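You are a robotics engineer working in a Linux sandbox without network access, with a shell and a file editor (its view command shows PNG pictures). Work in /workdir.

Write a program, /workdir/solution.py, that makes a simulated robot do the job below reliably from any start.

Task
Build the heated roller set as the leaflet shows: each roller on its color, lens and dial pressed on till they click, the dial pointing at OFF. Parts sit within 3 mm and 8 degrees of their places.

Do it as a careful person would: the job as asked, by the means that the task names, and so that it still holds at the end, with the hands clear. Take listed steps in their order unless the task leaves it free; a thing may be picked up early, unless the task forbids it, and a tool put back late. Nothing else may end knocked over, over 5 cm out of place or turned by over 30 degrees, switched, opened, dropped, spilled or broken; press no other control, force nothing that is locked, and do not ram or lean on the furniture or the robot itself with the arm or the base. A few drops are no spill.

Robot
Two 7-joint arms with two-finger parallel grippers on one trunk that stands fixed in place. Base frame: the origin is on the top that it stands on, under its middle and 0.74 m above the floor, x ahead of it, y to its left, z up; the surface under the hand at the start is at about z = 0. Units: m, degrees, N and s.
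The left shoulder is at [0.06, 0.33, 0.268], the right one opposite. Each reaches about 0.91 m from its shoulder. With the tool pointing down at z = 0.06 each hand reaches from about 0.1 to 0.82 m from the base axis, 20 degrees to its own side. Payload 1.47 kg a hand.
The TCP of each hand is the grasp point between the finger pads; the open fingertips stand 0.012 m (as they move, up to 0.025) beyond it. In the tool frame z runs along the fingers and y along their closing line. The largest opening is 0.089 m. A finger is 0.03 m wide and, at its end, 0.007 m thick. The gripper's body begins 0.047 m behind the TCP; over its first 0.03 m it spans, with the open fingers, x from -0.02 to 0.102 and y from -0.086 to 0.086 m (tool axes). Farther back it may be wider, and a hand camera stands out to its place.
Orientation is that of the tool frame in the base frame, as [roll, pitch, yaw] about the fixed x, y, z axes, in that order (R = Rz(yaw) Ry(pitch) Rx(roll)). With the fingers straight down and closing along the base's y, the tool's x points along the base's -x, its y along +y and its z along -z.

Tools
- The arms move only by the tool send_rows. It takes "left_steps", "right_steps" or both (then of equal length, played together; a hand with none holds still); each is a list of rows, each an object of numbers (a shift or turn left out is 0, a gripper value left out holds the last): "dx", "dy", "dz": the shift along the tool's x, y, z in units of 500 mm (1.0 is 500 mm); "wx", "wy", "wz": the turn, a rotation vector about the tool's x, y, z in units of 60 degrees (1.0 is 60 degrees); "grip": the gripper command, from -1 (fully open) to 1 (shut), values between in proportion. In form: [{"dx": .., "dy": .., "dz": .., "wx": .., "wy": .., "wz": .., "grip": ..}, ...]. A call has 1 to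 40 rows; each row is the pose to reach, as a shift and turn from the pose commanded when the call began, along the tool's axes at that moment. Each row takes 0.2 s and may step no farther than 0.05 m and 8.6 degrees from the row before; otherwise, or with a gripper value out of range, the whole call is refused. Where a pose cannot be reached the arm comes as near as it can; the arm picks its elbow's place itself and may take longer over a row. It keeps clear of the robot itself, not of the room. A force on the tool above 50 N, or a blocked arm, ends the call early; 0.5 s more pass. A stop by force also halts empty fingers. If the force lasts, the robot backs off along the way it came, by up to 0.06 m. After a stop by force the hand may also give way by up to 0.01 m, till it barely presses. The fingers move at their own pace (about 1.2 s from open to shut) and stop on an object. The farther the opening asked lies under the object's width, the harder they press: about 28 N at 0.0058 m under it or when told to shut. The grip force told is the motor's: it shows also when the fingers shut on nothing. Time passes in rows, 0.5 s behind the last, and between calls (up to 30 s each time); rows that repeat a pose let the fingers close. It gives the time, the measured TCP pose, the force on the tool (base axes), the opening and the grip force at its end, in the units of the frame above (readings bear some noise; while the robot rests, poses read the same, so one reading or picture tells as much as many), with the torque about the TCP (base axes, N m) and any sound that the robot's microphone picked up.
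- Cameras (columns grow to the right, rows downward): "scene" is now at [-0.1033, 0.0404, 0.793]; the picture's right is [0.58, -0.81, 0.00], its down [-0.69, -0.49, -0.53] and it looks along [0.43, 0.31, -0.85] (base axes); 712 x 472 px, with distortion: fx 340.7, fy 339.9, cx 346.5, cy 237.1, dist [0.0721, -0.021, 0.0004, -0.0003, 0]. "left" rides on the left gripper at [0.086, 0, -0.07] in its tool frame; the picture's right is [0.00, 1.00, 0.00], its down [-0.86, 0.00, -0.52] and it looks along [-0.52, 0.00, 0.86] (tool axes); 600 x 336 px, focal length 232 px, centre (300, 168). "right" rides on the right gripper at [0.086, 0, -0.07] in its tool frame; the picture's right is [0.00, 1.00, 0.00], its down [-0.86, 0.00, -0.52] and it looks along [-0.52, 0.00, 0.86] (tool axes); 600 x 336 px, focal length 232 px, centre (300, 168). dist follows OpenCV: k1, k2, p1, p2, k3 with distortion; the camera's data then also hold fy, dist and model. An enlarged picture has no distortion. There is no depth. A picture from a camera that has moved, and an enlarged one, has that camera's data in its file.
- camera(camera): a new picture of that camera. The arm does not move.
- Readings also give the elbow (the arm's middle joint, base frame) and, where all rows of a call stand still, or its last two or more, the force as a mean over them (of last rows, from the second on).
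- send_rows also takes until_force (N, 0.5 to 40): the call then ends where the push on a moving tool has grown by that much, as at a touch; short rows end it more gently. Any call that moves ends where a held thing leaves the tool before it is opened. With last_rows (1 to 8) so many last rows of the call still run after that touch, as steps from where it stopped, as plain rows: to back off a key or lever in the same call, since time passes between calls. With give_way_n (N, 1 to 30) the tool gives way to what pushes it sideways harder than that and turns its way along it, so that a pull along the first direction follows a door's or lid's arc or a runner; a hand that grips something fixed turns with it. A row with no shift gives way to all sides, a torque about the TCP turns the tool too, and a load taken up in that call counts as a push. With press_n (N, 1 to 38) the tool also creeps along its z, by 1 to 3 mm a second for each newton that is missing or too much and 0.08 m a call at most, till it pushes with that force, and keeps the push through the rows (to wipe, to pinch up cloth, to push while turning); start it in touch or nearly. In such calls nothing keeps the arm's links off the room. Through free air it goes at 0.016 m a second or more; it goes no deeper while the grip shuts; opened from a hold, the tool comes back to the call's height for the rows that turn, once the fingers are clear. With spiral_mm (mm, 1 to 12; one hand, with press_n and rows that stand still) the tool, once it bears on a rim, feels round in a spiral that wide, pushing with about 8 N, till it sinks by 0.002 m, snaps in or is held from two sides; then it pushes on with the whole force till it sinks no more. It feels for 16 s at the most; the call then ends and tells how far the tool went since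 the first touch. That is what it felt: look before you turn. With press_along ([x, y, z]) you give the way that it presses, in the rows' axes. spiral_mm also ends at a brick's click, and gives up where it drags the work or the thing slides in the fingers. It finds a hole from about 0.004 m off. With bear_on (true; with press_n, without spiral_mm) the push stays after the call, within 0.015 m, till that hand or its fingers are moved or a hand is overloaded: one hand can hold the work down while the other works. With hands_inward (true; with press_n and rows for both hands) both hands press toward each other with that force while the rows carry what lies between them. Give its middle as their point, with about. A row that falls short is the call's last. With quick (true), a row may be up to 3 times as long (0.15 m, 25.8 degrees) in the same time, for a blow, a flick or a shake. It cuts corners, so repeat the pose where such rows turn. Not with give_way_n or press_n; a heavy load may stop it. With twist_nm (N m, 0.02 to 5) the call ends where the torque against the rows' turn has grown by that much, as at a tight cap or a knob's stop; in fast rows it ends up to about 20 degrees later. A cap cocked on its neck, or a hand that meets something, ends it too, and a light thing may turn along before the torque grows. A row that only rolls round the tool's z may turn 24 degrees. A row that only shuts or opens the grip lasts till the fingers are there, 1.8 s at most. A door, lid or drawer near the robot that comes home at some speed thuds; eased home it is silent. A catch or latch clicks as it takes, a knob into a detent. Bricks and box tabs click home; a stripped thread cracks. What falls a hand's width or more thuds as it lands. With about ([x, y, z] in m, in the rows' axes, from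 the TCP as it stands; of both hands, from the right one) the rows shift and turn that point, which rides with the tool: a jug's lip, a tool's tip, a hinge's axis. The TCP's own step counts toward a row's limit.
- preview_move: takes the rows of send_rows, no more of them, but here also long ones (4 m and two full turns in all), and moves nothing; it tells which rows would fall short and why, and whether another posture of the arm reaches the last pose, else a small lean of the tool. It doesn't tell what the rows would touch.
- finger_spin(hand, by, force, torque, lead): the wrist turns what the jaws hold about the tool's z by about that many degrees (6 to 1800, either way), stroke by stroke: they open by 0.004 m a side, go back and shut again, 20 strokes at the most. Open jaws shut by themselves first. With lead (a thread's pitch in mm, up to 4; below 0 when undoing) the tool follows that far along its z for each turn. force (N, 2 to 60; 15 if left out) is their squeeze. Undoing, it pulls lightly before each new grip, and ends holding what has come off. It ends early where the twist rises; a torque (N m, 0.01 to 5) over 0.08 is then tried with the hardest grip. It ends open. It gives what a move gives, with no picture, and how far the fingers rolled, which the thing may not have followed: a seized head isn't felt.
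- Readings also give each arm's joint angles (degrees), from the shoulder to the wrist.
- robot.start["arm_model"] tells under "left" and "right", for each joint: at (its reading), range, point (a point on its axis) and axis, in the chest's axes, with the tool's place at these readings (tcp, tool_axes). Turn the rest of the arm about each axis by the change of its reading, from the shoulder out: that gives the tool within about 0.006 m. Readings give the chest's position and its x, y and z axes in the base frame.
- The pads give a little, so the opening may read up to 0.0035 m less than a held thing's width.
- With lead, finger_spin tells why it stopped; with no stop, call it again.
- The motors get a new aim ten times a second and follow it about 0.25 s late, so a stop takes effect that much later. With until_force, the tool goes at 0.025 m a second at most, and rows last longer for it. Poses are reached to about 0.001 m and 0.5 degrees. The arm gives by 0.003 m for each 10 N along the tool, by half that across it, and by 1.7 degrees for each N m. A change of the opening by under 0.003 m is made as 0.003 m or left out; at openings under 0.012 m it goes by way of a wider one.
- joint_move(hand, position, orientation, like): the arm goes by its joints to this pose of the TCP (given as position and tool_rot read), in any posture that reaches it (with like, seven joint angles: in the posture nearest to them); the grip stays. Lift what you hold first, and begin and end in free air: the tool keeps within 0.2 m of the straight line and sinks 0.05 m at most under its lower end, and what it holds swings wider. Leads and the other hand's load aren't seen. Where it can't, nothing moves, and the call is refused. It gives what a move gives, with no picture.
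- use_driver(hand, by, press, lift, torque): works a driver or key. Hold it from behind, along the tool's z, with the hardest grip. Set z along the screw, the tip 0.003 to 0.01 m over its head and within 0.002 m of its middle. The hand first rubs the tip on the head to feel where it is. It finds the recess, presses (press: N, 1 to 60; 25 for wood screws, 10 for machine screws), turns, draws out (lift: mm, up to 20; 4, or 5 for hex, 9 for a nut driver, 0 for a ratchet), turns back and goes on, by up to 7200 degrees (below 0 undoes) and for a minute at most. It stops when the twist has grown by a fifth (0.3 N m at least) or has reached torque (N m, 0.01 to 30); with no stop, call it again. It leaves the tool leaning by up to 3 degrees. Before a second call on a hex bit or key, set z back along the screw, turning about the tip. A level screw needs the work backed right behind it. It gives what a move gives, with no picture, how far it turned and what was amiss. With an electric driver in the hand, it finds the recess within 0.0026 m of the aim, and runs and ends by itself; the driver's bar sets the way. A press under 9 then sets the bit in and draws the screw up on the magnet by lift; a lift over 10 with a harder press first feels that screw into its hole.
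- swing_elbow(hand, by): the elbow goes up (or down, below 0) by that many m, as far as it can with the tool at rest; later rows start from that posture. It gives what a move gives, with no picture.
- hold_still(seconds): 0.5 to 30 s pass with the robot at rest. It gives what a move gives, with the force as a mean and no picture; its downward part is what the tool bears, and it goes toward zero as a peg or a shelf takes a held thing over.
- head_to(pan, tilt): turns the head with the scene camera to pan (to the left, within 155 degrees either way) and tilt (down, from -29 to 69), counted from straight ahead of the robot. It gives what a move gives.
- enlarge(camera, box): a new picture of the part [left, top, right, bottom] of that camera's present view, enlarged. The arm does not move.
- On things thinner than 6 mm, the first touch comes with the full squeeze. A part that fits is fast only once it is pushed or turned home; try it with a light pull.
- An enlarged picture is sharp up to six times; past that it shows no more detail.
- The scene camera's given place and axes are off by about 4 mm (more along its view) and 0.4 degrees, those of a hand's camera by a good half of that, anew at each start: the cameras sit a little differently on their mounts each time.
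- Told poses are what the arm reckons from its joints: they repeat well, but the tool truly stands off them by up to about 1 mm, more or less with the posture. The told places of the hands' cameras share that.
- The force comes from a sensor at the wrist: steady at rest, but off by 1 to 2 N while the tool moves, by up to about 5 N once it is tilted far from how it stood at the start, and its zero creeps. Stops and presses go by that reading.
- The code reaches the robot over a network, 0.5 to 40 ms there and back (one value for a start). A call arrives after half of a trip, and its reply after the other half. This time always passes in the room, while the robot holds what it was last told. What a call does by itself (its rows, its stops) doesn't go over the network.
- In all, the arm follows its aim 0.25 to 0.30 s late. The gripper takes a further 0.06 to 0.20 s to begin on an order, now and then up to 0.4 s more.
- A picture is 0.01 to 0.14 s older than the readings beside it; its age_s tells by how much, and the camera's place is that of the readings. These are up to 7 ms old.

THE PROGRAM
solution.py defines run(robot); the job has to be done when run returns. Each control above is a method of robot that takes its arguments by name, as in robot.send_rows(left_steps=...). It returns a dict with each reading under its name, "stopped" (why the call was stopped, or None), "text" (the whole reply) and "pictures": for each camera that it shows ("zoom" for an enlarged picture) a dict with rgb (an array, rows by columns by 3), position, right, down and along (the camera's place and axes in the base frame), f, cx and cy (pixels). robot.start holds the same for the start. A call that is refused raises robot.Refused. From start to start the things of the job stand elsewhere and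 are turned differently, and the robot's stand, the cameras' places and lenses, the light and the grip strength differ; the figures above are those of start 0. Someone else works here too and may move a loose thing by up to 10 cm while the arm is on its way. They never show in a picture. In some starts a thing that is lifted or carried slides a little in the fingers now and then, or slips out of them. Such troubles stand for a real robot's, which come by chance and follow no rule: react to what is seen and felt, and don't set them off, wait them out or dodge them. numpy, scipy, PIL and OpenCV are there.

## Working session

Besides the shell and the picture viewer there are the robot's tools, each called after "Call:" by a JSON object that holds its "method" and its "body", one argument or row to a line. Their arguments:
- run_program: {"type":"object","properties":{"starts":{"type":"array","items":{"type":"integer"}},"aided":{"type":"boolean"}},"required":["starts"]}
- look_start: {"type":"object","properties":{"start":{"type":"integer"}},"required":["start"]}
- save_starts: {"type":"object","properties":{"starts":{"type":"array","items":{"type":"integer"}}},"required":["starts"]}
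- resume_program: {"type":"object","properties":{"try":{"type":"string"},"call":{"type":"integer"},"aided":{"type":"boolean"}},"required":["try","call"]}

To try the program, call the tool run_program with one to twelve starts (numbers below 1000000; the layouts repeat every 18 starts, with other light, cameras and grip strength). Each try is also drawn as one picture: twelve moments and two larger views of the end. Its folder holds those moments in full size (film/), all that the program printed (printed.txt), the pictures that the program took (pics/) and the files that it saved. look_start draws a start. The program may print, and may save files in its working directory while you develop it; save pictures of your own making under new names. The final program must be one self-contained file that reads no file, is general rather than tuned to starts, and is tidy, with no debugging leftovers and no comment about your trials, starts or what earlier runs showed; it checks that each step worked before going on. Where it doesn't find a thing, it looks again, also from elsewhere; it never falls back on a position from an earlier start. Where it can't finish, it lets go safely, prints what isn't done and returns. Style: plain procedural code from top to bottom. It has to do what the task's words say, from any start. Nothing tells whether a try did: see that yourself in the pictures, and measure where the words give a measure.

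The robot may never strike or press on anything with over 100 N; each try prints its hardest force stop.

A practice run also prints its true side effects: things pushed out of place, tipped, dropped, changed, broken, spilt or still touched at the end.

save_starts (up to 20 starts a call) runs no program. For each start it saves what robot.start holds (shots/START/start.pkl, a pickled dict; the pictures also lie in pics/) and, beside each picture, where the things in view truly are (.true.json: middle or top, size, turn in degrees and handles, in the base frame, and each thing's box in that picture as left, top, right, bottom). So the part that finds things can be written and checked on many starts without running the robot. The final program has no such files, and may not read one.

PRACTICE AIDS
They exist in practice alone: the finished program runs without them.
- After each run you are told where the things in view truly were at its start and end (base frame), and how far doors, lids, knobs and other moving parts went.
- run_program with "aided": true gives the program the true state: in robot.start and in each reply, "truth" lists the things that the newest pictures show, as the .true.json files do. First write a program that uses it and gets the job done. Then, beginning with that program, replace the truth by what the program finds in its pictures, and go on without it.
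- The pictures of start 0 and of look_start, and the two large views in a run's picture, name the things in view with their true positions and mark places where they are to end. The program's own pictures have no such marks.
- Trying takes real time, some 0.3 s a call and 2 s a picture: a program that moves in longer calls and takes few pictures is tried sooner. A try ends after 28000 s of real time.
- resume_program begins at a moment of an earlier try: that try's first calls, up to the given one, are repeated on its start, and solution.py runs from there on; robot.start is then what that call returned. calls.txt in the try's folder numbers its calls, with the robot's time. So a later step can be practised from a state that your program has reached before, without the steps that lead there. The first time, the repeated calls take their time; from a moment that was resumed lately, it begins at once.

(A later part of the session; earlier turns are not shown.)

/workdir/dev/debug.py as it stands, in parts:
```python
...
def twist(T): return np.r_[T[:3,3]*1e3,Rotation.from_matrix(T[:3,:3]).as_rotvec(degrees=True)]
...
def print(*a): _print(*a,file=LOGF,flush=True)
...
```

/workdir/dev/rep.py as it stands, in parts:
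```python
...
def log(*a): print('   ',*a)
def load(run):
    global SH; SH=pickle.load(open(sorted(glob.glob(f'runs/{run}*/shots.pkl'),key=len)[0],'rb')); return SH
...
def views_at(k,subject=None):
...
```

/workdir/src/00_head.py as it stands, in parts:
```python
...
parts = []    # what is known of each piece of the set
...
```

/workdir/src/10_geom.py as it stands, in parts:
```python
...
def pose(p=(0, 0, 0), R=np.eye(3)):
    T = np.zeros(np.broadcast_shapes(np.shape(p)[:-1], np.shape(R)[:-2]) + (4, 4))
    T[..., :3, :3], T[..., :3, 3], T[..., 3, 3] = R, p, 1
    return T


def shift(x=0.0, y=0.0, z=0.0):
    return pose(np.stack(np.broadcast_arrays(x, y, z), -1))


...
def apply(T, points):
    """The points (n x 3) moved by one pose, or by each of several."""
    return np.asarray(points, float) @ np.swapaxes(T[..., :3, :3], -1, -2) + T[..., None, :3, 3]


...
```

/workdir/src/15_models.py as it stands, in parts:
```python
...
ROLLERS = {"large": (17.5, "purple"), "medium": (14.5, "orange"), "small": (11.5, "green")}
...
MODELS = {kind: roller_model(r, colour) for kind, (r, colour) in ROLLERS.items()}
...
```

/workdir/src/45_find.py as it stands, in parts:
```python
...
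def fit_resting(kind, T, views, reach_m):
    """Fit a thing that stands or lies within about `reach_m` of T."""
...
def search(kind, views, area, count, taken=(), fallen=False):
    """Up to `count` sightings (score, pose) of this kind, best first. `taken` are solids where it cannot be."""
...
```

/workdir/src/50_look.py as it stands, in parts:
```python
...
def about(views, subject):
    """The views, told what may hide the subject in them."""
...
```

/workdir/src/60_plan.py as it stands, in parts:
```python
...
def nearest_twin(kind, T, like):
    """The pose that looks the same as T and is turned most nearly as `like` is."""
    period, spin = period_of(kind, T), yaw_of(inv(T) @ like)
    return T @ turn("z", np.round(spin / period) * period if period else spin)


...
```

View /workdir/pics/a.png

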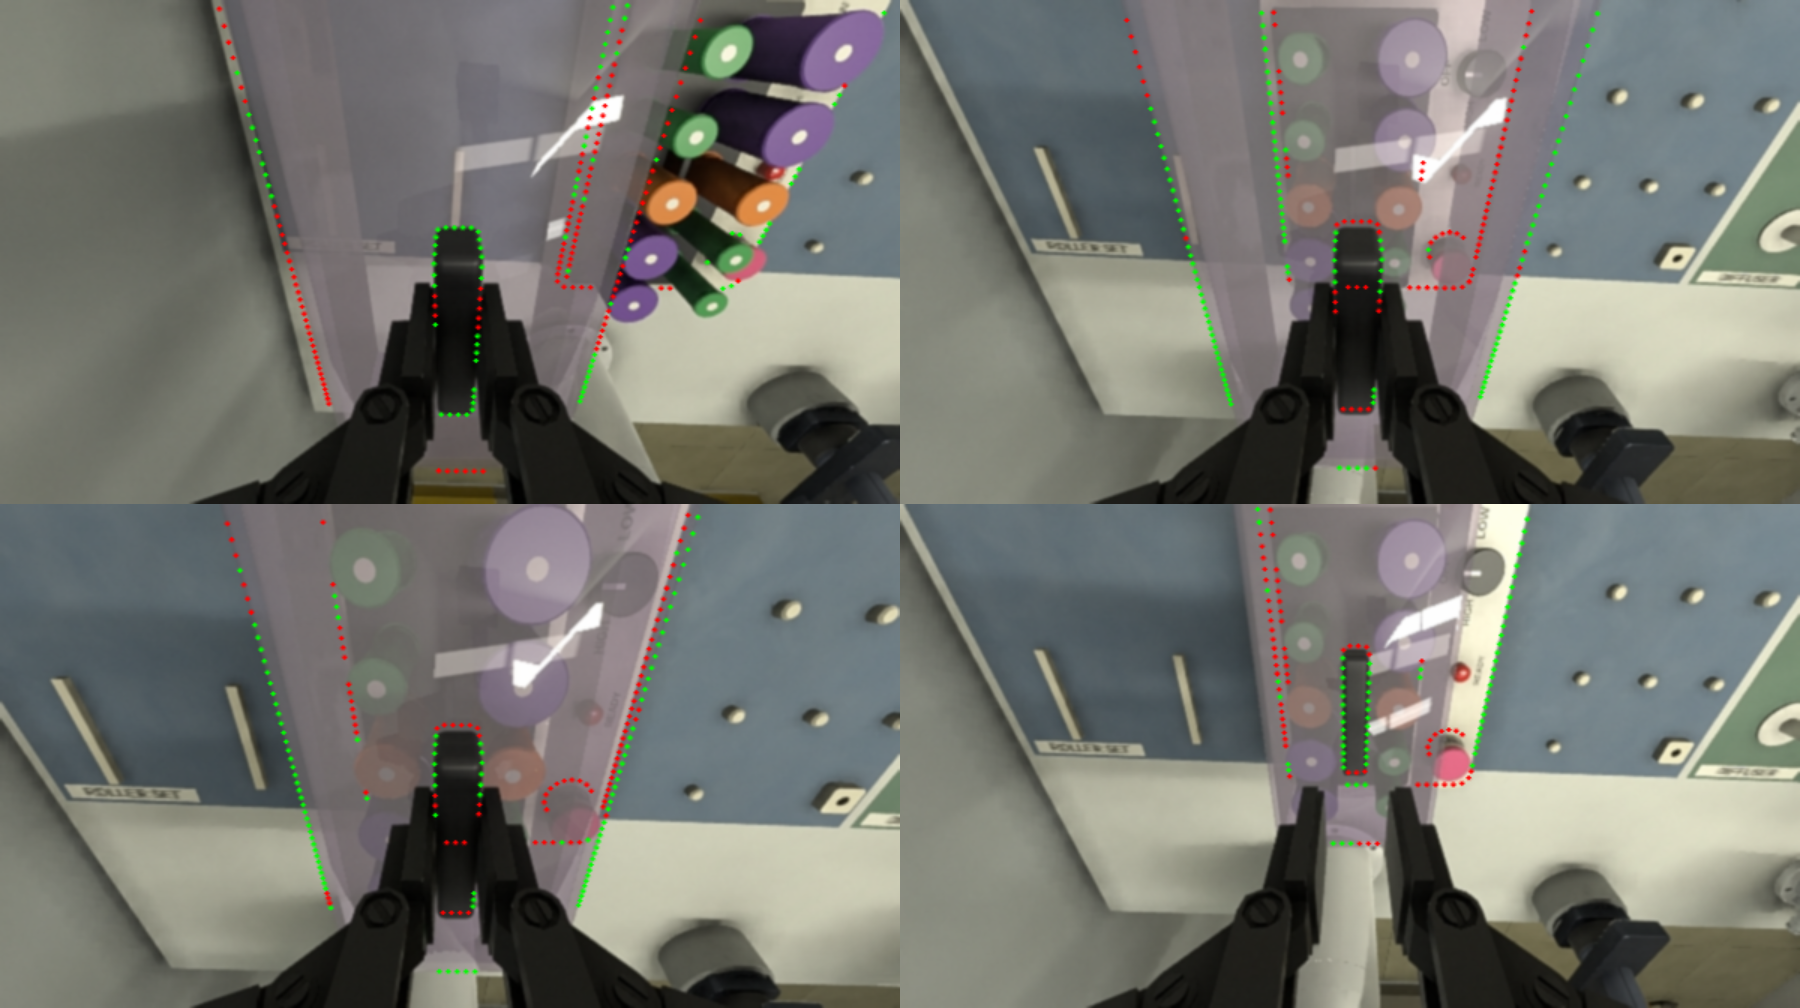

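```bash
cd /workdir && export OMP_NUM_THREADS=1 OPENBLAS_NUM_THREADS=1; for r in runs/036* runs/037*; do grep -A8 -E "held cover" $r/log.txt | grep lowered | awk '{printf "%s ",$3}'; done; echo; cat > dev/t49.py <<'E'
exec(open('dev/rep.py').read())
BASE=list(MODELS['heater']['pieces'])
def caps(sel): return [apply(p["seat"], MODELS[p["kind"]]["pieces"][i]) for p in parts if p["seated"] and p["kind"] in ROLLERS for i in sel]
for run in sys.argv[1:]:
    load(run)
    k0=next(k for k,s in enumerate(SH) if s['parts'][11]['seated'])
    H=[s['parts'][0]['T'] for s in SH[k0:] if s['parts'][0]['T'] is not None and not s['parts'][15]['hand'] and not s['parts'][15]['due']]
    ref=H[-1]; ref=ref@pose(np.median([(inv(ref)@h)[:3,3] for h in H[-25:]],0))
    ks=[k for k,s in enumerate(SH) if s['parts'][15]['due'] and s['shot']['f']<240]
    for k in ks:
        v=views_at(k,0); out=[]
        for sel in ((),(0,2),(0,)):
            MODELS['heater']['pieces']=BASE+caps(sel)
            T,s=fit_resting('heater',ref@shift(0.002,-0.001),v,0.005); out.append(f"{twist(inv(ref)@T)[[0,1,2,5]].round(1)} {s:.2f}")
        print(run,k,*[o.ljust(34) for o in out])
E
python dev/t49.py 037_start49 037_start36 037_start37 037_start38 037_start42 037_start43 > /tmp/a.txt & python dev/t49.py 036_start4 036_start15 036_start17 037_start46 037_start50 037_start52 > /tmp/b.txt; wait; cat /tmp/a.txt /tmp/b.txt
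```

```text
-0.0019 0.0083 0.0076 0.0076 -0.0015 -0.0009 0.0068 -0.0017 0.0004 -0.0022 0.0003 0.0094 0.0096 0.0087 0.0085 -0.0021 0.0065 
037_start49 131 [ 4.5 -1.1 -0.1  0.3] 0.44         [-0.1 -0.8 -0.1 -0. ] 0.51         [-0.2 -0.8 -0.1 -0. ] 0.61        
037_start49 132 [ 0.4  0.1 -0.2  0.1] 0.76         [-0.   0.  -0.2  0.1] 0.71         [-0.1  0.  -0.3  0.1] 0.83        
037_start49 133 [ 0.3  0.  -0.1  0.1] 0.57         [-0.4 -0.1 -0.2  0.1] 0.60         [-0.6 -0.1 -0.2  0.1] 0.70        
037_start49 134 [-0.2 -0.2 -0.   0.1] 0.45         [-0.3 -0.4 -0.2 -0. ] 0.59         [-0.6 -0.4 -0.2  0. ] 0.60        
037_start36 131 [ 1.   0.1 -0.1 -0.1] 0.59         [ 0.6  0.1  0.2 -0.1] 0.65         [ 0.6  0.2  0.2 -0.1] 0.78        
037_start36 132 [-0.3 -0.  -0.1 -0. ] 0.68         [ 0.3  0.2 -0.   0. ] 0.74         [ 0.3  0.2 -0.1  0. ] 0.79        
037_start36 133 [-0.2  0.5 -0.   0.1] 0.53         [0.5 0.5 0.  0.2] 0.61             [0.6 0.5 0.  0.2] 0.69            
037_start36 134 [ 0.8  4.3 -0.   1.6] 0.22         [ 2.9  6.2 -0.1 -0.4] 0.57         [ 3.   6.4 -0.1 -0.4] 0.58        
037_start37 142 [ 1.7 -1.6  0.1 -0.1] 0.80         [ 0.7 -1.5 -0.  -0. ] 0.62         [ 0.6 -1.5  0.  -0.1] 0.85        
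037_start37 143 [ 2.3 -1.7 -0.1 -0. ] 0.71         [ 1.  -1.4 -0.1  0.1] 0.56         [ 1.  -1.4 -0.1 -0. ] 0.76        
037_start37 144 [ 2.4 -1.  -0.  -0.2] 0.52         [ 0.3 -1.  -0.1 -0.2] 0.51         [ 0.3 -1.  -0.1 -0.2] 0.62        
037_start37 145 [ 2.1 -1.7  0.  -0.1] 0.56         [ 1.  -1.6  0.  -0. ] 0.52         [ 0.9 -1.6  0.1 -0.1] 0.65        
037_start38 120 [-0.2  0.4 -0.  -0. ] 0.62         [-0.1  0.5 -0.   0. ] 0.57         [-0.2  0.5 -0.   0. ] 0.75        
037_start38 121 [-1.3 -3.3  0.   1.8] 0.25         [-0.1  0.6 -0.  -0.2] 0.57         [-0.1  0.6 -0.1 -0.2] 0.76        
037_start38 122 [-0.7  0.4 -0.1 -0.1] 0.65         [-0.2  0.4 -0.1 -0. ] 0.54         [-0.2  0.4 -0.2 -0.1] 0.74        
037_start38 123 [ 0.4  0.2 -0.  -0. ] 0.48         [-0.1  0.3  0.  -0. ] 0.46         [-0.   0.3  0.  -0. ] 0.66        
037_start42 126 [ 0.8 -0.  -0.  -0.1] 0.60         [ 0.7  0.1 -0.1  0.1] 0.62         [0.6 0.1 0.  0. ] 0.78            
037_start42 127 [ 3.9 -5.4  0.  -3.8] 0.26         [ 0.7 -0.3 -0.1  0.2] 0.67         [ 0.7 -0.3 -0.1  0.1] 0.76        
037_start42 128 [ 0.6 -0.5 -0.1 -0. ] 0.57         [ 0.5 -0.4  0.   0. ] 0.65         [ 0.6 -0.4  0.   0. ] 0.71        
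037_start42 129 [-0.3 -3.6  0.   0.6] 0.66         [ 0.6 -3.5  0.   0.4] 0.61         [ 0.6 -3.5  0.   0.5] 0.66        
037_start43 120 [-1.5  1.   0.   0.1] 0.57         [-0.1  1.3  0.  -0.2] 0.63         [-0.2  1.2  0.1 -0.1] 0.79        
037_start43 121 [-1.8  0.6 -0.2  0.1] 0.69         [-0.3  0.6 -0.1  0. ] 0.65         [-0.2  0.6 -0.1  0. ] 0.74        
037_start43 122 [-0.3  0.9 -0.2  0.4] 0.61         [0.6 1.1 0.1 0.1] 0.69             [ 0.8  1.1 -0.   0.3] 0.64        
037_start43 123 [-1.8  0.9 -0.1  0.4] 0.63         [-0.9  1.2  0.   0.1] 0.60         [-0.9  1.1  0.   0.2] 0.70        
036_start4 118 [-1.1 -0.2 -0.1 -0.2] 0.67         [-1.1  0.1  0.1 -0.3] 0.69         [-1.1  0.1  0.2 -0.4] 0.76        
036_start4 119 [-2.1 -0.8 -0.1 -0.2] 0.79         [-1.6 -0.1  0.  -0.5] 0.69         [-1.6 -0.2  0.  -0.6] 0.74        
036_start4 120 [-2.3 -0.7  0.   0.3] 0.54         [-0.9  0.6  0.1 -0.4] 0.50         [-1.   0.4  0.1 -0.5] 0.59        
036_start4 121 [-1.9 -0.4 -0.1  0. ] 0.72         [-1.5  0.2  0.  -0.6] 0.67         [-1.5  0.2  0.1 -0.5] 0.75        
036_start15 127 [-2.2  1.4 -0.1  0.4] 0.56         [-2.2  1.6  0.1  0.3] 0.64         [-2.2  1.5  0.1  0.4] 0.73        
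036_start15 128 [-0.7  1.1 -0.1  0.3] 0.72         [-0.3  1.4 -0.   0.4] 0.71         [-0.3  1.3 -0.1  0.3] 0.80        
036_start15 129 [ 0.4  0.9 -0.1  0.3] 0.68         [0.5 1.1 0.  0.3] 0.62             [0.5 1.1 0.  0.3] 0.72            
036_start15 130 [-0.4  1.  -0.1  0.4] 0.62         [ 0.4  1.  -0.1  0.4] 0.68         [ 0.4  1.  -0.   0.4] 0.74        
036_start17 128 [-0.2  0.6  0.1 -0. ] 0.68         [ 0.2  1.   0.2 -0.2] 0.62         [-0.   0.9  0.4 -0.1] 0.72        
036_start17 129 [0.1 0.1 0.  0. ] 0.68             [ 0.2  0.4  0.1 -0. ] 0.54         [ 0.3  0.3  0.1 -0. ] 0.77        
036_start17 130 [ 0.5 -0.3 -0.1  0.1] 0.65         [ 0.2  0.3  0.2 -0.2] 0.46         [ 0.1  0.1  0.3 -0.2] 0.63        
036_start17 131 [ 0.6 -0.3 -0.  -0. ] 0.48         [ 0.5 -0.   0.1 -0. ] 0.57         [ 0.6 -0.1  0.2 -0. ] 0.66        
037_start46 118 [1.4 1.5 0.  0. ] 0.70             [0.8 1.7 0.3 0.2] 0.70             [0.7 1.6 0.4 0.2] 0.85            
037_start46 119 [ 1.6  0.9 -0.1  0.1] 0.74         [ 1.   0.8 -0.   0.2] 0.76         [ 1.   0.8 -0.   0.2] 0.81        
037_start46 120 [ 1.9  0.6  0.1 -0.1] 0.70         [0.9 0.6 0.1 0. ] 0.66             [1.  0.6 0.2 0. ] 0.74            
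037_start46 121 [ 1.3  1.1  0.  -0. ] 0.67         [0.8 1.2 0.1 0.1] 0.73             [0.8 1.2 0.1 0.1] 0.79            
037_start50 146 [-0.4  0.  -0.  -0.2] 0.64         [-0.8  0.4  0.1 -0.2] 0.76         [-0.8  0.2  0.2 -0.2] 0.79        
037_start50 147 [-0.4 -0.2 -0.1 -0.3] 0.74         [-0.6  0.1 -0.1 -0.3] 0.78         [-0.6  0.  -0.1 -0.3] 0.82        
037_start50 148 [ 0.2 -0.1 -0.  -0.4] 0.56         [-0.3  0.2  0.1 -0.4] 0.52         [-0.3  0.2  0.2 -0.4] 0.65        
037_start50 149 [ 0.1 -0.5 -0.  -0.2] 0.69         [-0.5 -0.2  0.1 -0.3] 0.70         [-0.5 -0.2  0.1 -0.3] 0.75        
037_start52 118 [ 2.1  0.8 -0.  -0.1] 0.59         [1.5 1.  0.2 0.1] 0.71             [1.7 0.9 0.2 0. ] 0.75            
037_start52 119 [ 0.8  0.9 -0.  -0. ] 0.74         [ 0.8  1.1  0.  -0. ] 0.61         [ 0.9  1.1  0.  -0.1] 0.82        
037_start52 120 [ 1.5  0.8 -0.1 -0.1] 0.61         [ 0.4  1.   0.1 -0.1] 0.53         [ 0.9  0.9 -0.  -0.1] 0.64        
037_start52 121 [ 1.   0.9  0.  -0.2] 0.68         [ 0.7  1.   0.1 -0.1] 0.63         [ 0.9  1.   0.1 -0.2] 0.75        
```

```bash
cd /workdir && export OMP_NUM_THREADS=1 OPENBLAS_NUM_THREADS=1; cat > dev/t50.py <<'E'
exec(open('dev/rep.py').read())
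np.set_printoptions(precision=1,suppress=True,linewidth=200,floatmode='fixed',sign=' ')
BASE=list(MODELS['heater']['pieces'])
def caps(sel): return [apply(p["seat"], MODELS[p["kind"]]["pieces"][i]) for p in parts if p["seated"] and p["kind"] in ROLLERS for i in sel]
for run in sys.argv[1:]:
    load(run); text=open(f'runs/{run}/log.txt').read(); tail=text[text.rindex('held cover'):]
    low=re.search(r'lowered (\S+) (\[.*?\]) (\[.*?\])',tail); deck=re.search(r'check deck \[(.*?)\]',text).group(1).split()[:2]
    n=len(SH); v=views_at(n-2,0); MODELS['heater']['pieces']=BASE+caps((0,))
    H0=parts[0]['T']; H1,s=fit_resting('heater',H0,v,0.005); seat=parts[15]['seat']
    aim=inv(H1@seat)@H0@seat
    cam=(inv(H0@seat)@v[0]['T'])[:3,3]*1e3
    v=views_at(n-1,0); H2,s=fit_resting('heater',H1,v,0.008); C=parts[15]['T']; parts[0]['T']=H2
    C=nearest_twin('cover',C,H2); rel=inv(H2@seat)@C
    F,s=fit_resting('cover',H2@seat,about(v,parts[15]),0.003)
    print(run[4:],low.group(1).rjust(7),low.group(3),'deck',deck,'aim',twist(aim)[[0,1,5]],'moved',twist(inv(H1)@H2)[[0,1,5]],'believed',twist(rel),'seen',twist(inv(H2@seat)@F)[[0,1,5]],'cam',cam.round())
E
python dev/t50.py 037_start49 037_start36 037_start37 037_start38 037_start42 037_start43 037_start39 037_start41 > /tmp/a.txt & python dev/t50.py 036_start4 036_start15 036_start17 037_start46 037_start50 037_start52 036_start8 036_start9 036_start12 > /tmp/b.txt; wait; cat /tmp/a.txt /tmp/b.txt | sort -k2
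```

```text
start41  0.0003 [0.13, -0.01, -0.01] deck ['0.04', '-0.61'] aim [-0.8 -0.1  0.2] moved [ 0.2  0.1  0.1] believed [-1.6 -0.1  0.2  0.0 -0.1  0.0] seen [-1.0  0.2  0.4] cam [-85.0   2.0 200.0]
start38  0.0004 [0.39, -0.03, -0.01] deck ['0.36', '-0.73'] aim [-0.3  0.0  0.1] moved [ 0.2 -0.2  0.1] believed [-0.2  0.2  0.5 -0.0  0.2  0.1] seen [ 0.5  0.1  0.1] cam [-81.0  -0.0 201.0]
start52  0.0065 [0.09, -0.04, 0.04] deck ['0.29', '0.35'] aim [ 0.8 -0.1  0.0] moved [ 0.0  0.0 -0.0] believed [ 0.3  0.4 -1.9 -0.1 -0.9 -0.2] seen [ 0.7  0.8 -0.1] cam [-88.0   1.0 195.0]
start36  0.0068 [-0.17, -0.05, 0.01] deck ['0.59', '0.23'] aim [-0.5 -0.6 -0.3] moved [ 2.3  6.0 -0.6] believed [-0.3  0.3 -3.3 -0.1 -0.2 -0.1] seen [ 1.6  0.4 -0.1] cam [-83.0   0.0 200.0]
start4  0.0076 [0.11, -0.07, 0.02] deck ['0.69', '0.46'] aim [-0.0 -0.9 -0.1] moved [-0.7 -0.1 -0.2] believed [-1.9 -0.8 -3.0 -0.4  0.5  0.5] seen [ 1.1 -0.2  0.2] cam [-89.0  -0.0 196.0]
start17  0.0076 [0.23, 0.1, 0.04] deck ['0.18', '0.47'] aim [-0.0  0.2  0.1] moved [ 0.4 -0.3  0.2] believed [-0.9  0.8 -1.3  0.2 -0.5 -0.3] seen [ 1.3  1.1  0.1] cam [-86.0   1.0 198.0]
start15  0.0083 [0.1, 0.08, -0.01] deck ['-0.74', '0.65'] aim [-3.1  0.8  0.2] moved [-0.3  0.1  0.1] believed [-2.9  0.1 -1.3  0.0 -0.2 -0.3] seen [ 0.7  0.3 -0.2] cam [-83.0  -3.0 204.0]
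start49  0.0085 [-0.04, 0.06, -0.01] deck ['-0.45', '0.54'] aim [ 4.9 -0.9  0.1] moved [-0.0 -0.3 -0.1] believed [ 4.8 -0.9  2.8 -0.3  1.4 -0.3] seen [-1.7 -0.4 -0.5] cam [  82.0    1.0  199.0]
start46  0.0087 [0.01, -0.03, -0.01] deck ['-0.58', '-0.63'] aim [-0.7  0.7 -0.0] moved [-0.2  0.7  0.0] believed [-1.4 -0.7 -1.1 -0.5  0.1 -0.1] seen [ 0.3  0.7 -0.1] cam [-86.0  -0.0 202.0]
start42  0.0094 [-0.05, 0.03, -0.01] deck ['0.23', '-0.6'] aim [ 0.0  0.3 -0.1] moved [-0.0 -3.2  0.4] believed [-1.4 -1.4 -1.4  0.3 -0.2 -0.4] seen [-1.4 -1.3  0.0] cam [-81.0  -1.0 200.0]
start43  0.0096 [-0.1, 0.11, 0.01] deck ['0.92', '-0.25'] aim [-2.3  0.0 -0.2] moved [-1.9  0.1 -0.0] believed [-1.2  0.5 -1.1  0.3  0.9 -0.2] seen [-0.4  0.6  0.0] cam [-89.0  -1.0 202.0]
start9 -0.0009 [0.04, 0.07, 0.01] deck ['0.41', '0.74'] aim [-0.3  0.2  0.1] moved [ 0.5 -0.1  0.1] believed [-0.6  0.9 -1.0 -0.1 -0.3 -0.0] seen [ 0.2  0.9  0.1] cam [-85.0  -4.0 202.0]
start8 -0.0015 [-0.19, -0.12, 0.04] deck ['-0.61', '0.29'] aim [-1.3 -0.4  0.1] moved [-0.9 -0.1  0.1] believed [ 0.9 -0.7 -1.8  0.1 -0.3 -0.1] seen [-0.8 -0.5 -0.1] cam [  83.0    1.0  198.0]
start37 -0.0017 [-0.01, 0.05, 0.02] deck ['-0.47', '0.21'] aim [ 1.1 -0.5  0.1] moved [ 0.7 -0.6  0.1] believed [ 0.4  0.5 -1.6  0.1  0.1  0.0] seen [ 1.0  0.3 -0.1] cam [-87.0   0.0 196.0]
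start12 -0.0019 [-0.01, 0.02, 0.01] deck ['-0.59', '0.01'] aim [ 0.5 -0.8  0.1] moved [ 0.3 -0.7  0.0] believed [ 0.9  0.6 -2.0  0.2 -0.2 -0.2] seen [ 0.5  0.1 -0.2] cam [-87.0   2.0 199.0]
start50 -0.0021 [0.06, -0.15, -0.01] deck ['-0.13', '-0.11'] aim [-0.8 -0.7  0.2] moved [-0.3 -0.6  0.1] believed [-0.2 -0.1 -2.1  0.0 -0.1  0.0] seen [ 0.4  0.4  0.1] cam [-84.0  -0.0 200.0]
start39 -0.0022 [0.0, 0.02, -0.01] deck ['-0.59', '-0.11'] aim [-1.4  0.2  0.2] moved [-0.3  0.0  0.0] believed [-0.6  0.1 -2.1  0.2 -0.1 -0.0] seen [-0.5  0.3  0.0] cam [-87.0   2.0 209.0]
```

```bash
cd /workdir && for r in runs/036* runs/037*; do echo $r $(grep -E "touched|SOUND|lowered|press" $r/log.txt | tail -18 | grep -vE "lowered -0.000|lowered 0.000" | sed -E 's/^ +\[[0-9]+\] //; s/\{.give_way_n.: 2\}//; s/\[[^]]*\]//g; s/SOUND//; s/False//; s/True//' | tr -s ' \n' ' '| cut -c1-250); done; grep -A6 "press 10" runs/037_start36/log.txt runs/037_start42/log.txt runs/037_start52/log.txt runs/037_start43/log.txt -B2 -h| grep -E "STOP|press" | cut -c1-200
```

```text
runs/036_start12 press 9 0.1178 lowered 0.0012 touched 0.0029 'snap' press 16 0.0835 press 3 0.0835 lowered 0.0022 touched 0.0033 'snap' press 16 0.0792 press 3 0.0792 lowered -0.0019
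runs/036_start15 lowered 0.0075 press 9 0.0693 touched 0.003 'snap' press 16 0.084 press 3 0.0842 lowered 0.0017 touched 0.0034 'snap' press 16 0.0791 press 3 0.0798 lowered 0.0083 press 10 {'spiral_mm': 5} 0.1524
runs/036_start17 lowered 0.0019 touched 0.004 'snap' press 16 0.0852 press 3 0.0854 lowered 0.0067 'snap' press 9 0.0675 touched 0.0024 press 3 0.0783 lowered 0.0076 press 10 {'spiral_mm': 5} 0.1501
runs/036_start4 lowered 0.0016 touched 0.0037 'snap' press 16 0.0863 press 3 0.0865 lowered 0.0065 'snap' press 9 0.0691 touched 0.0022 press 3 0.0802 lowered 0.0076 press 10 {'spiral_mm': 5} 0.1494
runs/036_start8 lowered 0.0 lowered -0.0 lowered 0.0015 touched 0.0031 'snap' press 16 0.0837 press 3 0.0836 lowered 0.0016 touched 0.0036 'snap' press 16 0.0791 press 3 0.0797 lowered -0.0015
runs/036_start9 lowered 0.0079 press 9 0.0669 touched 0.0024 press 16 0.0843 'snap' press 24 0.0834 press 3 0.0834 lowered 0.0064 press 9 0.0687 touched 0.0035 'snap' press 16 0.0793 press 3 0.0794
runs/037_start36 lowered 0.0084 press 9 0.0724 touched 0.0035 'snap' press 16 0.0858 press 3 0.0862 lowered 0.0024 touched 0.0037 'snap' press 16 0.0797 press 3 0.0799 lowered 0.0068 press 10 {'spiral_mm': 5} 0.1492
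runs/037_start37 lowered 0.0016 touched 0.0024 press 16 0.0848 'snap' press 24 0.0838 press 3 0.084 lowered 0.0085 press 9 0.0745 press 10 {'spiral_mm': 5} 0.0683 touched 0.0031 'snap' press 16 0.0794 press 3 0.0797 lowered -0.0017
runs/037_start38 lowered -0.0 lowered 0.0083 press 9 0.0716 touched 0.0038 'snap' press 16 0.0863 press 3 0.0866 lowered 0.0022 touched 0.0034 'snap' press 16 0.0794 press 3 0.0795
runs/037_start39 lowered 0.0 lowered 0.0011 touched 0.0028 'snap' press 16 0.0835 press 3 0.0835 lowered 0.0019 touched 0.0036 'snap' press 16 0.0794 press 3 0.0793 lowered -0.0022
runs/037_start41 lowered 0.0 lowered 0.0013 lowered 0.002 touched 0.0036 'snap' press 16 0.0833 press 3 0.0832 lowered 0.0066 'snap' press 9 0.0671 touched 0.0028 press 3 0.0793
runs/037_start42 lowered 0.0012 touched 0.0028 'snap' press 16 0.0835 press 3 0.0837 lowered 0.0023 touched 0.0035 'snap' press 16 0.0789 press 3 0.0792 lowered 0.0094 press 10 {'spiral_mm': 5} 0.1483
runs/037_start43 lowered 0.0014 touched 0.0027 'snap' press 16 0.0835 press 3 0.0838 lowered 0.0016 touched 0.0035 press 16 0.0815 'snap' press 24 0.0809 press 3 0.0813 lowered 0.0096 press 10 {'spiral_mm': 5} 0.1483
runs/037_start46 lowered 0.0016 touched 0.0032 'snap' press 16 0.0835 press 3 0.0834 lowered 0.0019 touched 0.0037 'snap' press 16 0.0789 press 3 0.0793 lowered 0.0087 press 10 {'spiral_mm': 5} 0.1497
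runs/037_start47 lowered 0.0 lowered -0.0 lowered 0.0079 press 9 0.0683 touched 0.0031 'snap' press 16 0.0833 press 3 0.0832
runs/037_start49 lowered 0.0077 press 9 0.0693 touched 0.0029 'snap' press 16 0.0834 press 3 0.0836 lowered 0.007 press 9 0.0677 touched 0.0033 'snap' press 16 0.0789 press 3 0.0793 lowered 0.0085 press 10 {'spiral_mm': 5} 0.1537
runs/037_start50 lowered 0.0071 press 9 0.0669 touched 0.003 'snap' press 16 0.0834 press 3 0.0836 lowered 0.0018 touched 0.0037 press 16 0.0819 'snap' press 24 0.0813 press 3 0.082 lowered -0.0021
runs/037_start52 touched 0.0025 'snap' press 16 0.0836 press 3 0.084 lowered 0.0067 'snap' press 9 0.0688 touched 0.002 press 3 0.0797 lowered 0.0065 press 10 {'spiral_mm': 5} 0.1484
    [666] STOP stopped in row 9 (left hand): touch
    [685] press 10 {'spiral_mm': 5} 0.1492 False [-1.8, 6.9, 4.3] [-0.12, 0.01, -0.02]
    [654] STOP stopped in row 7 (left hand): touch
    [673] press 10 {'spiral_mm': 5} 0.1483 False [2.4, -5.1, 5.8] [-0.07, 0.24, 0.0]
    [662] STOP stopped in row 8 (left hand): it sank and bears again, or is held from two sides
    [662] press 10 {'spiral_mm': 5} 0.1484 False [-0.8, -0.2, -0.9] [-0.2, -0.1, -0.01]
    [636] STOP stopped in row 8 (left hand): it sank and bears again, or is held from two sides
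    [636] press 10 {'spiral_mm': 5} 0.1483 False [0.1, -1.3, -2.4] [-0.03, 0.05, -0.07]
```

```bash
cd /workdir && ls && wc -l src/*.py && cat mk.sh && cat src/00_head.py src/10_geom.py src/15_models.py
```

```text
dev
mk.sh
pics
runs
shots
solution.py
src
start0
tab.py
   31 src/00_head.py
  121 src/10_geom.py
  180 src/15_models.py
  127 src/20_robot.py
  237 src/30_move.py
  187 src/40_see.py
  209 src/45_find.py
  277 src/50_look.py
  162 src/60_plan.py
  445 src/70_handle.py
   57 src/90_run.py
 2033 total
cat src/*.py dev/debug.py > solution.py; python -m pyflakes solution.py 2>/dev/null; python -c "exec(open('solution.py').read())"
"""Builds the heated roller set: deck, rollers, dial, lens, pin tub and cover, in the leaflet's order."""

import re
from itertools import pairwise

import cv2
import numpy as np
from numpy.linalg import inv, norm
from scipy.sparse.csgraph import dijkstra
from scipy.spatial.transform import Rotation

HANDS = ("left", "right")
OTHER = {"left": "right", "right": "left"}

now = {}      # the robot, its newest readings and where its hand cameras sit
room = {}     # fixed obstacles by name, each a list of solids
parts = []    # what is known of each piece of the set


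class Trouble(Exception):
    """A step did not work out; the message says what was seen or felt."""


class Refusal(Trouble):
    """The robot refused a call, and nothing moved."""


class GiveUp(Exception):
    """The job cannot be finished."""


# ---------------------------------------------------------------------------
# Poses (4 x 4 matrices; metres and degrees) and solids
# ---------------------------------------------------------------------------

def pose(p=(0, 0, 0), R=np.eye(3)):
    T = np.zeros(np.broadcast_shapes(np.shape(p)[:-1], np.shape(R)[:-2]) + (4, 4))
    T[..., :3, :3], T[..., :3, 3], T[..., 3, 3] = R, p, 1
    return T


def shift(x=0.0, y=0.0, z=0.0):
    return pose(np.stack(np.broadcast_arrays(x, y, z), -1))


def turn(axis, degrees):
    a = np.radians(degrees)
    T = pose(np.zeros(np.shape(a) + (3,)))
    i, j = {"x": (1, 2), "y": (2, 0), "z": (0, 1)}[axis]
    T[..., i, i] = T[..., j, j] = np.cos(a)
    T[..., j, i], T[..., i, j] = np.sin(a), -np.sin(a)
    return T


def flat_pose(x, y, z, yaw=0.0):
    return shift(x, y, z) @ turn("z", yaw)


def apply(T, points):
    """The points (n x 3) moved by one pose, or by each of several."""
    return np.asarray(points, float) @ np.swapaxes(T[..., :3, :3], -1, -2) + T[..., None, :3, 3]


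def unit(v):
    return v / np.maximum(norm(v, axis=-1, keepdims=True), 1e-12)


def axis_pose(p, z):
    """A pose at p whose z axis points along z."""
    z = unit(np.asarray(z, float))
    x = unit(np.cross((0, 1, 0) if abs(z[2]) > 0.7 else (0, 0, 1), z))
    return pose(p, np.column_stack([x, np.cross(z, x), z]))


def yaw_of(T):
    return np.degrees(np.arctan2(T[..., 1, 0], T[..., 0, 0]))


def lean_of(T):
    return np.degrees(np.arccos(np.clip(T[..., 2, 2], -1, 1)))


def wrap(angle, period=360):
    return (angle + period / 2) % period - period / 2


def gap(A, B):
    """Distance and angle between two poses."""
    cosine = (np.sum(A[..., :3, :3] * B[..., :3, :3], (-1, -2)) - 1) / 2
    return norm(A[..., :3, 3] - B[..., :3, 3], axis=-1), np.degrees(np.arccos(np.clip(cosine, -1, 1)))


# A solid is (pose, half sizes, radius of its upright edges, thickness of a rounded skin).

def block(x, y, z, corner=0.0, skin=0.0):
    return pose(np.mean([x, y, z], 1)), np.ptp([x, y, z], axis=1) / 2, corner, skin


def drum(radius, z, x=0.0, y=0.0):
    return block((x - radius, x + radius), (y - radius, y + radius), z, radius)


def rod(a, b, radius):
    a, b = np.array(a, float), np.array(b, float)
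    return axis_pose((a + b) / 2, b - a), np.array([0, 0, norm(b - a) / 2]), 0.0, radius


def moved(T, solids):
    return [(T @ place, half, corner, skin) for place, half, corner, skin in solids]


def packed(solids):
    places, halves, corners, skins = map(np.array, zip(*solids))
    return inv(places), halves, corners, skins


def distances(points, pack, which=slice(None)):
    """Signed distance of the points to each of the packed solids (solids x points)."""
    inverse, half, corner, skin = (field[which] for field in pack)
    d = np.abs(apply(inverse, points)) - half[:, None]
    x, y, z = d[..., 0] + corner[:, None], d[..., 1] + corner[:, None], d[..., 2]
    flat = np.sqrt(np.maximum(x, 0) ** 2 + np.maximum(y, 0) ** 2) + np.minimum(np.maximum(x, y), 0) - corner[:, None]
    outside = np.sqrt(np.maximum(flat, 0) ** 2 + np.maximum(z, 0) ** 2)
    return outside + np.minimum(np.maximum(flat, z), 0) - skin[:, None]


def probes(solids):
    """Balls (x, y, z, radius) that fill the solids."""
    balls = []
    for place, half, corner, skin in solids:
        spacing = max(0.008, skin, half.max() / 2 * (skin == 0))
        axes = [np.linspace(-h, h, int(np.ceil(2 * h / spacing - 1e-6)) + 1) for h in half]
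        p = np.stack(np.meshgrid(*axes), -1).reshape(-1, 3)
        core = np.clip(p[:, :2], corner - half[:2], half[:2] - corner)
        p[:, :2] = core + unit(p[:, :2] - core) * np.minimum(norm(p[:, :2] - core, axis=1, keepdims=True), corner)
        balls.append(np.column_stack([apply(place, p), np.full(len(p), skin)]))
    return np.vstack(balls)


def clearance(frames, balls, pack, enough=0.04):
    """For each frame, how far the balls that ride on it stay from the packed solids (at most `enough`)."""
    middle = (balls[:, :3].min(0) + balls[:, :3].max(0)) / 2
    reach = np.max(norm(balls[:, :3] - middle, axis=1) + balls[:, 3])
    which, frame = np.nonzero(distances(apply(frames, [middle])[:, 0], pack) < reach + enough)
    least = np.full(len(frames), float(enough))
    for k in range(0, len(frame), 2000):
        some = slice(k, k + 2000)
        near = distances(apply(frames[frame[some]], balls[:, :3]), pack, which[some]) - balls[:, 3]
        np.minimum.at(least, frame[some], near.min(1))
    return least


# ---------------------------------------------------------------------------
# What the things look like (sizes in this section are in millimetres)
# ---------------------------------------------------------------------------
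# A model has convex `pieces`, whose outlines are its edges in a picture, `solids` to keep clear of,
# `marks` (colour, points, their normals), the ways it `rests` on a level top (the usual one first), and the
# `period` of its symmetry.

# Ranges of hue, saturation and brightness, with the table's white as 1.
COLOURS = {
    "purple": [((250, 282), (0.27, 1), (0.1, 9))], "orange": [((13, 38), (0.38, 1), (0.12, 9))],
    "green": [((110, 150), (0.25, 1), (0.1, 9))], "pink": [((325, 348), (0.3, 1), (0.2, 9))],
    "red": [((349, 372), (0.42, 1), (0.2, 9)), ((349, 372), (0.55, 1), (0.08, 9))],
    "blue": [((203, 229), (0.16, 0.38), (0.22, 0.8))], "lilac": [((231, 320), (0.08, 0.26), (0.36, 1.1))],
    "dark": [((0, 360), (0, 0.16), (0, 0.55)), ((0, 360), (0, 0.3), (0, 0.2))], "pale": [((0, 360), (0, 0.2), (0.66, 9))],
    "grey": [((0, 360), (0, 0.22), (0.2, 9))],
}
ROLLERS = {"large": (17.5, "purple"), "medium": (14.5, "orange"), "small": (11.5, "green")}
POSTS = [(side * 40 * k, side * 28, kind) for side in (1, -1)
         for k, kind in zip(range(-2, 3), ("large", "large", "medium", "small", "small"))]
SMALL = ("dial", "lens")
WIDE = ("deck", "cover")
UP = np.array([0, 0, 1.0])


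def mm(values):
    return np.array(values, float) / 1000


def hull(profile, x=0, y=0, stretch=(0, 0)):
    """The corners of a body turned from (radius, height) pairs, drawn out to a rounded box by `stretch`."""
    a = np.radians(np.add.outer((0, 90, 180, 270), np.linspace(0, 90, 11)))
    circle = np.stack([np.cos(a), np.sin(a)], -1)
    centres = np.sign(circle[:, 5:6]) * stretch + (x, y)
    return mm(np.vstack([np.column_stack([(centres + r * circle).reshape(-1, 2), np.full(a.size, z)]) for r, z in profile]))


def box(half_x, half_y, z, corner=0, y=0):
    return block(mm((-half_x, half_x)), mm((y - half_y, y + half_y)), mm(z), corner / 1000)


def can(radius, z, x=0, y=0):
    return drum(radius / 1000, mm(z), x / 1000, y / 1000)


def spots(xs, ys, z):
    return mm([(x, y, z) for x in xs for y in ys])


def ring(radius, heights, count=8, x=0, y=0):
    a = np.arange(count) * 2 * np.pi / count
    return np.vstack([mm(np.column_stack([x + radius * np.cos(a), y + radius * np.sin(a), z + 0 * a])) for z in heights])


def side_mark(colour, radius, heights):
    points = ring(radius, heights, 12)
    return colour, points, unit(points * (1, 1, 0))


def halo(colour, radius, low, high):
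    """Marks just outside a coloured cylinder, one for each end, that count where its outline passes them."""
    outward = unit(ring(1, [0], 12))
    marks = []
    for height, end in ((low, -UP), (high, UP)):
        normals = np.vstack([np.cos(a) * outward + np.sin(a) * end for a in np.radians((0, 40, 80))])
        marks.append(("round " + colour, ring(radius, [height] * 3, 12) + 0.005 * normals, normals))
    return marks


def model_of(pieces, solids, marks, period, rests=(np.eye(4),), yaws=None, halos=()):
    corners = np.vstack(pieces)
    return {"pieces": pieces, "solids": solids, "marks": marks, "period": period, "rests": rests, "yaws": yaws,
            "halos": list(halos),
            "middle": UP * corners[:, 2].max() / 2, "size": norm(np.ptp(corners, axis=0)) / 2}


def lying(radius, height):
    return shift(z=radius / 1000) @ turn("y", 90) @ shift(z=-height / 2000)


def flipped(height):
    return shift(z=height / 1000) @ turn("x", 180)


def cylinder_rests(radius, height):
    return np.eye(4), lying(radius, height), flipped(height)


def roller_model(r, colour):
    pieces = [hull([(3.55, 62.1)]), hull([(r - 1, 62)]), hull([(r, 57.9), (r, 61), (r - 1, 62)]),
              hull([(r - 0.9, 5.2), (r - 0.9, 57)]), hull([(r - 0.5, 0), (r, 0.5), (r, 4.2)])]
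    marks = [side_mark(colour, r - 1.5, (5, 22, 39, 56)), (colour, ring(r - 3, [62]), UP), ("grey", ring(1, [62], 4), UP),
             ("not grey", ring(1, [0], 4), -UP)]
    solids = [can(r - 0.9, (0, 62)), can(r, (0, 4.2)), can(r, (57.9, 62))]
    return model_of(pieces, solids, marks, 0, cylinder_rests(r, 62), halos=halo(colour, r, 0, 62))


def heater_model():
    posts = [(x, y + 25) for x, y, _ in POSTS]
    pieces = [hull([(12, 42)], stretch=(106, 74)), hull([(0, 42), (0, 48)], y=25, stretch=(106, 52)),
              hull([(17, 42)], -75, -59), hull([(4.4, 42)], 0, -59), hull([(3, 42), (3, 51.4), (2, 52.4)], 70, -59)]
    pieces += [hull([(6, 48), (6, 94.4), (3.5, 100)], x, y) for x, y in posts] + [hull([(3.5, 100)], x, y) for x, y in posts]
    solids = [box(118, 86, (0, 42), 12), box(106, 52, (42, 48), y=25), can(3, (42, 52), 70, -59)]
    marks = [("pale", np.vstack([spots((-106, 106), (-74, -37, 0, 37, 74), 42), spots((-53, 0, 53), (-74, 74), 42)]), UP),
             ("blue", np.vstack([spots((-135, 135), (-50, 0, 50), 20), spots((-80, -30, 30, 80), (-103, 103), 20)]), UP)]
    return model_of(pieces, solids + [can(6, (44, 100), x, y) for x, y in posts], marks, 360)


def deck_model():
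    pieces = [hull([(4, 0), (4, 4)], stretch=(101.7, 48)), hull([(1, 4), (1, 25), (0, 26)], stretch=(28.8, 1.9))]
    pieces += [hull([(r, 4.2)], x, y) for x, y, kind in POSTS for r in (7.9, ROLLERS[kind][0] + 1.55)]
    marks = [(colour, np.vstack([ring(r / 2 + 4.7, [4], 4, x, y) for x, y, size in POSTS if size == kind]), UP)
             for kind, (r, colour) in ROLLERS.items()]
    marks.insert(0, ("dark", spots((-95, -60, 0, 60, 95), (0,), 4), UP))
    return model_of(pieces, [box(106, 52, (0, 4), 4), box(30, 3, (4, 26))], marks, 180)


def cover_model():
    pieces = [hull([(2.2, 81.5), (2.2, 97.2), (1.55, 98.75), (0, 99.4)], stretch=(32.5, 4.45)),
              hull([(2.4, 0), (2.4, 79.1), (1.7, 80.8), (0, 81.5)], stretch=(107.7, 53.6))]
    marks = [("dark", spots((-29, -15, 0, 15, 29), (0,), 92), UP),
             ("lilac", np.vstack([spots((-98, -60, 60, 98), (-42, 0, 42), 81), spots((0,), (-42, 42), 81)]), UP)]
    return model_of(pieces, [box(110, 56, (0, 81.5)), box(35, 6.8, (81, 99.4))], marks, 180)


def dial_model():
    pieces = [hull([(12.9, 17)]), hull([(14, 0), (14, 15.9), (12.9, 17)]), hull([(0, 17.3)], y=7.3, stretch=(1.3, 5.3))]
    marks = [side_mark("dark", 12.5, (8,)), ("dark", ring(9, [17])[np.r_[:1, 4:8]], UP),
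             ("pale", spots((0,), (4.5, 7, 9.5), 17), UP), ("not dark", ring(23, [8]), UP)]
    return model_of(pieces, [can(14, (0, 17))], marks, 360, cylinder_rests(14, 17), halos=halo("dark", 14, 0, 17))


def lens_model():
    pieces = [hull([(7, 7), (7, 16.4), (4.7, 18.9), (0, 19.4)]), hull([(3, 0), (4, 0.9), (4, 7)])]
    marks = [side_mark("red", 5.5, (9, 12, 15)), ("red", ring(2, (2, 4, 6), 4), np.zeros(3)),
             ("not red", np.vstack([ring(8.5, [2]), ring(3, [-5, 25], 4)]), np.zeros(3))]
    return model_of(pieces, [can(7, (7, 19.4)), can(4, (0, 7))], marks, 0, (lying(7, 19.4), np.eye(4)),
                    halos=halo("red", 6, 0, 19))


def tub_model():
    pieces = [hull([(16.55, 28.3), (16.55, 34.4), (16.1, 34.8)]), hull([(14.7, 0), (15.9, 1.2), (15.9, 28.3)])]
    marks = [("pink", ring(13.5, [35]), UP), side_mark("pink", 16, (31.5,)), side_mark("not pink", 16, (4, 20))]
    return model_of(pieces, [can(15.9, (0, 35)), can(16.5, (28.3, 35))], marks, 0, cylinder_rests(16.2, 35),
                    halos=halo("pink", 16.5, 28, 35))


def leaflet_model():
    board = turn("x", 60)
    lines = [((-201, s), (201, s)) for s in (10, 101, 187, 276)] + [((u, 0), (u, 305)) for u in (-210, 210)]
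    lines += [((0, 10), (0, 276)), ((-100, 101), (-100, 276)), ((100, 101), (100, 276))]
    pieces = [apply(board, mm([a + (0,), b + (0,)])) for a, b in lines]
    marks = [("pale", spots((-190, -165, -30, 30, 170, 190), (25, 50, 75), 0)),
             ("not pale", np.vstack([spots((65, 100, 135), (50, 72), 0), spots((-120, -100, -80), (52, 70), 0)]))]
    marks = [(colour, apply(board, points), board[:3, 2]) for colour, points in marks]
    solids = moved(board, [box(210, 152.5, (-40, 0), y=152.5)]) + [box(210, 70, (0, 140), y=150)]
    return model_of(pieces, solids, marks, 360, yaws=np.arange(-114, -65, 3))


def mat_model():
    marks = [(colour, points, UP) for colour, x, y in (("blue", 334, 136), ("not blue", 352, 153))
             for points in (spots(range(-320, 321, 40), (-y, y), 0), *(spots((end,), range(-120, 121, 20), 0) for end in (x, -x)))]
    return model_of([hull([(0, 0)], stretch=(343.5, 144.5))], [], marks, 180, yaws=np.arange(-96, -83, 2))


def peg_model():
    marks = [("pale", ring(1.5, [9], 4), UP), ("blue", ring(13, [4]), UP)]
    return model_of([hull([(5.3, 0), (5.3, 8), (3.8, 10)]), hull([(3.8, 10)])], [can(5.5, (0, 10))], marks, 0)


def holder_model():
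    marks = [("pale", spots((-9, 9), (-9, 0, 9), 9), UP), ("not pale", ring(1.5, [8], 4), UP), ("blue", ring(24, [4]), UP)]
    pieces = [hull([(3, 9)], stretch=(10, 10)), hull([(4.6, 9)])]
    return model_of(pieces, [box(13, 13, (0, 9), 3)], marks, 90)


MODELS = {kind: roller_model(r, colour) for kind, (r, colour) in ROLLERS.items()}
MODELS.update(heater=heater_model(), deck=deck_model(), cover=cover_model(), dial=dial_model(), lens=lens_model(),
              tub=tub_model(), leaflet=leaflet_model(), mat=mat_model(), peg=peg_model(), holder=holder_model())
```

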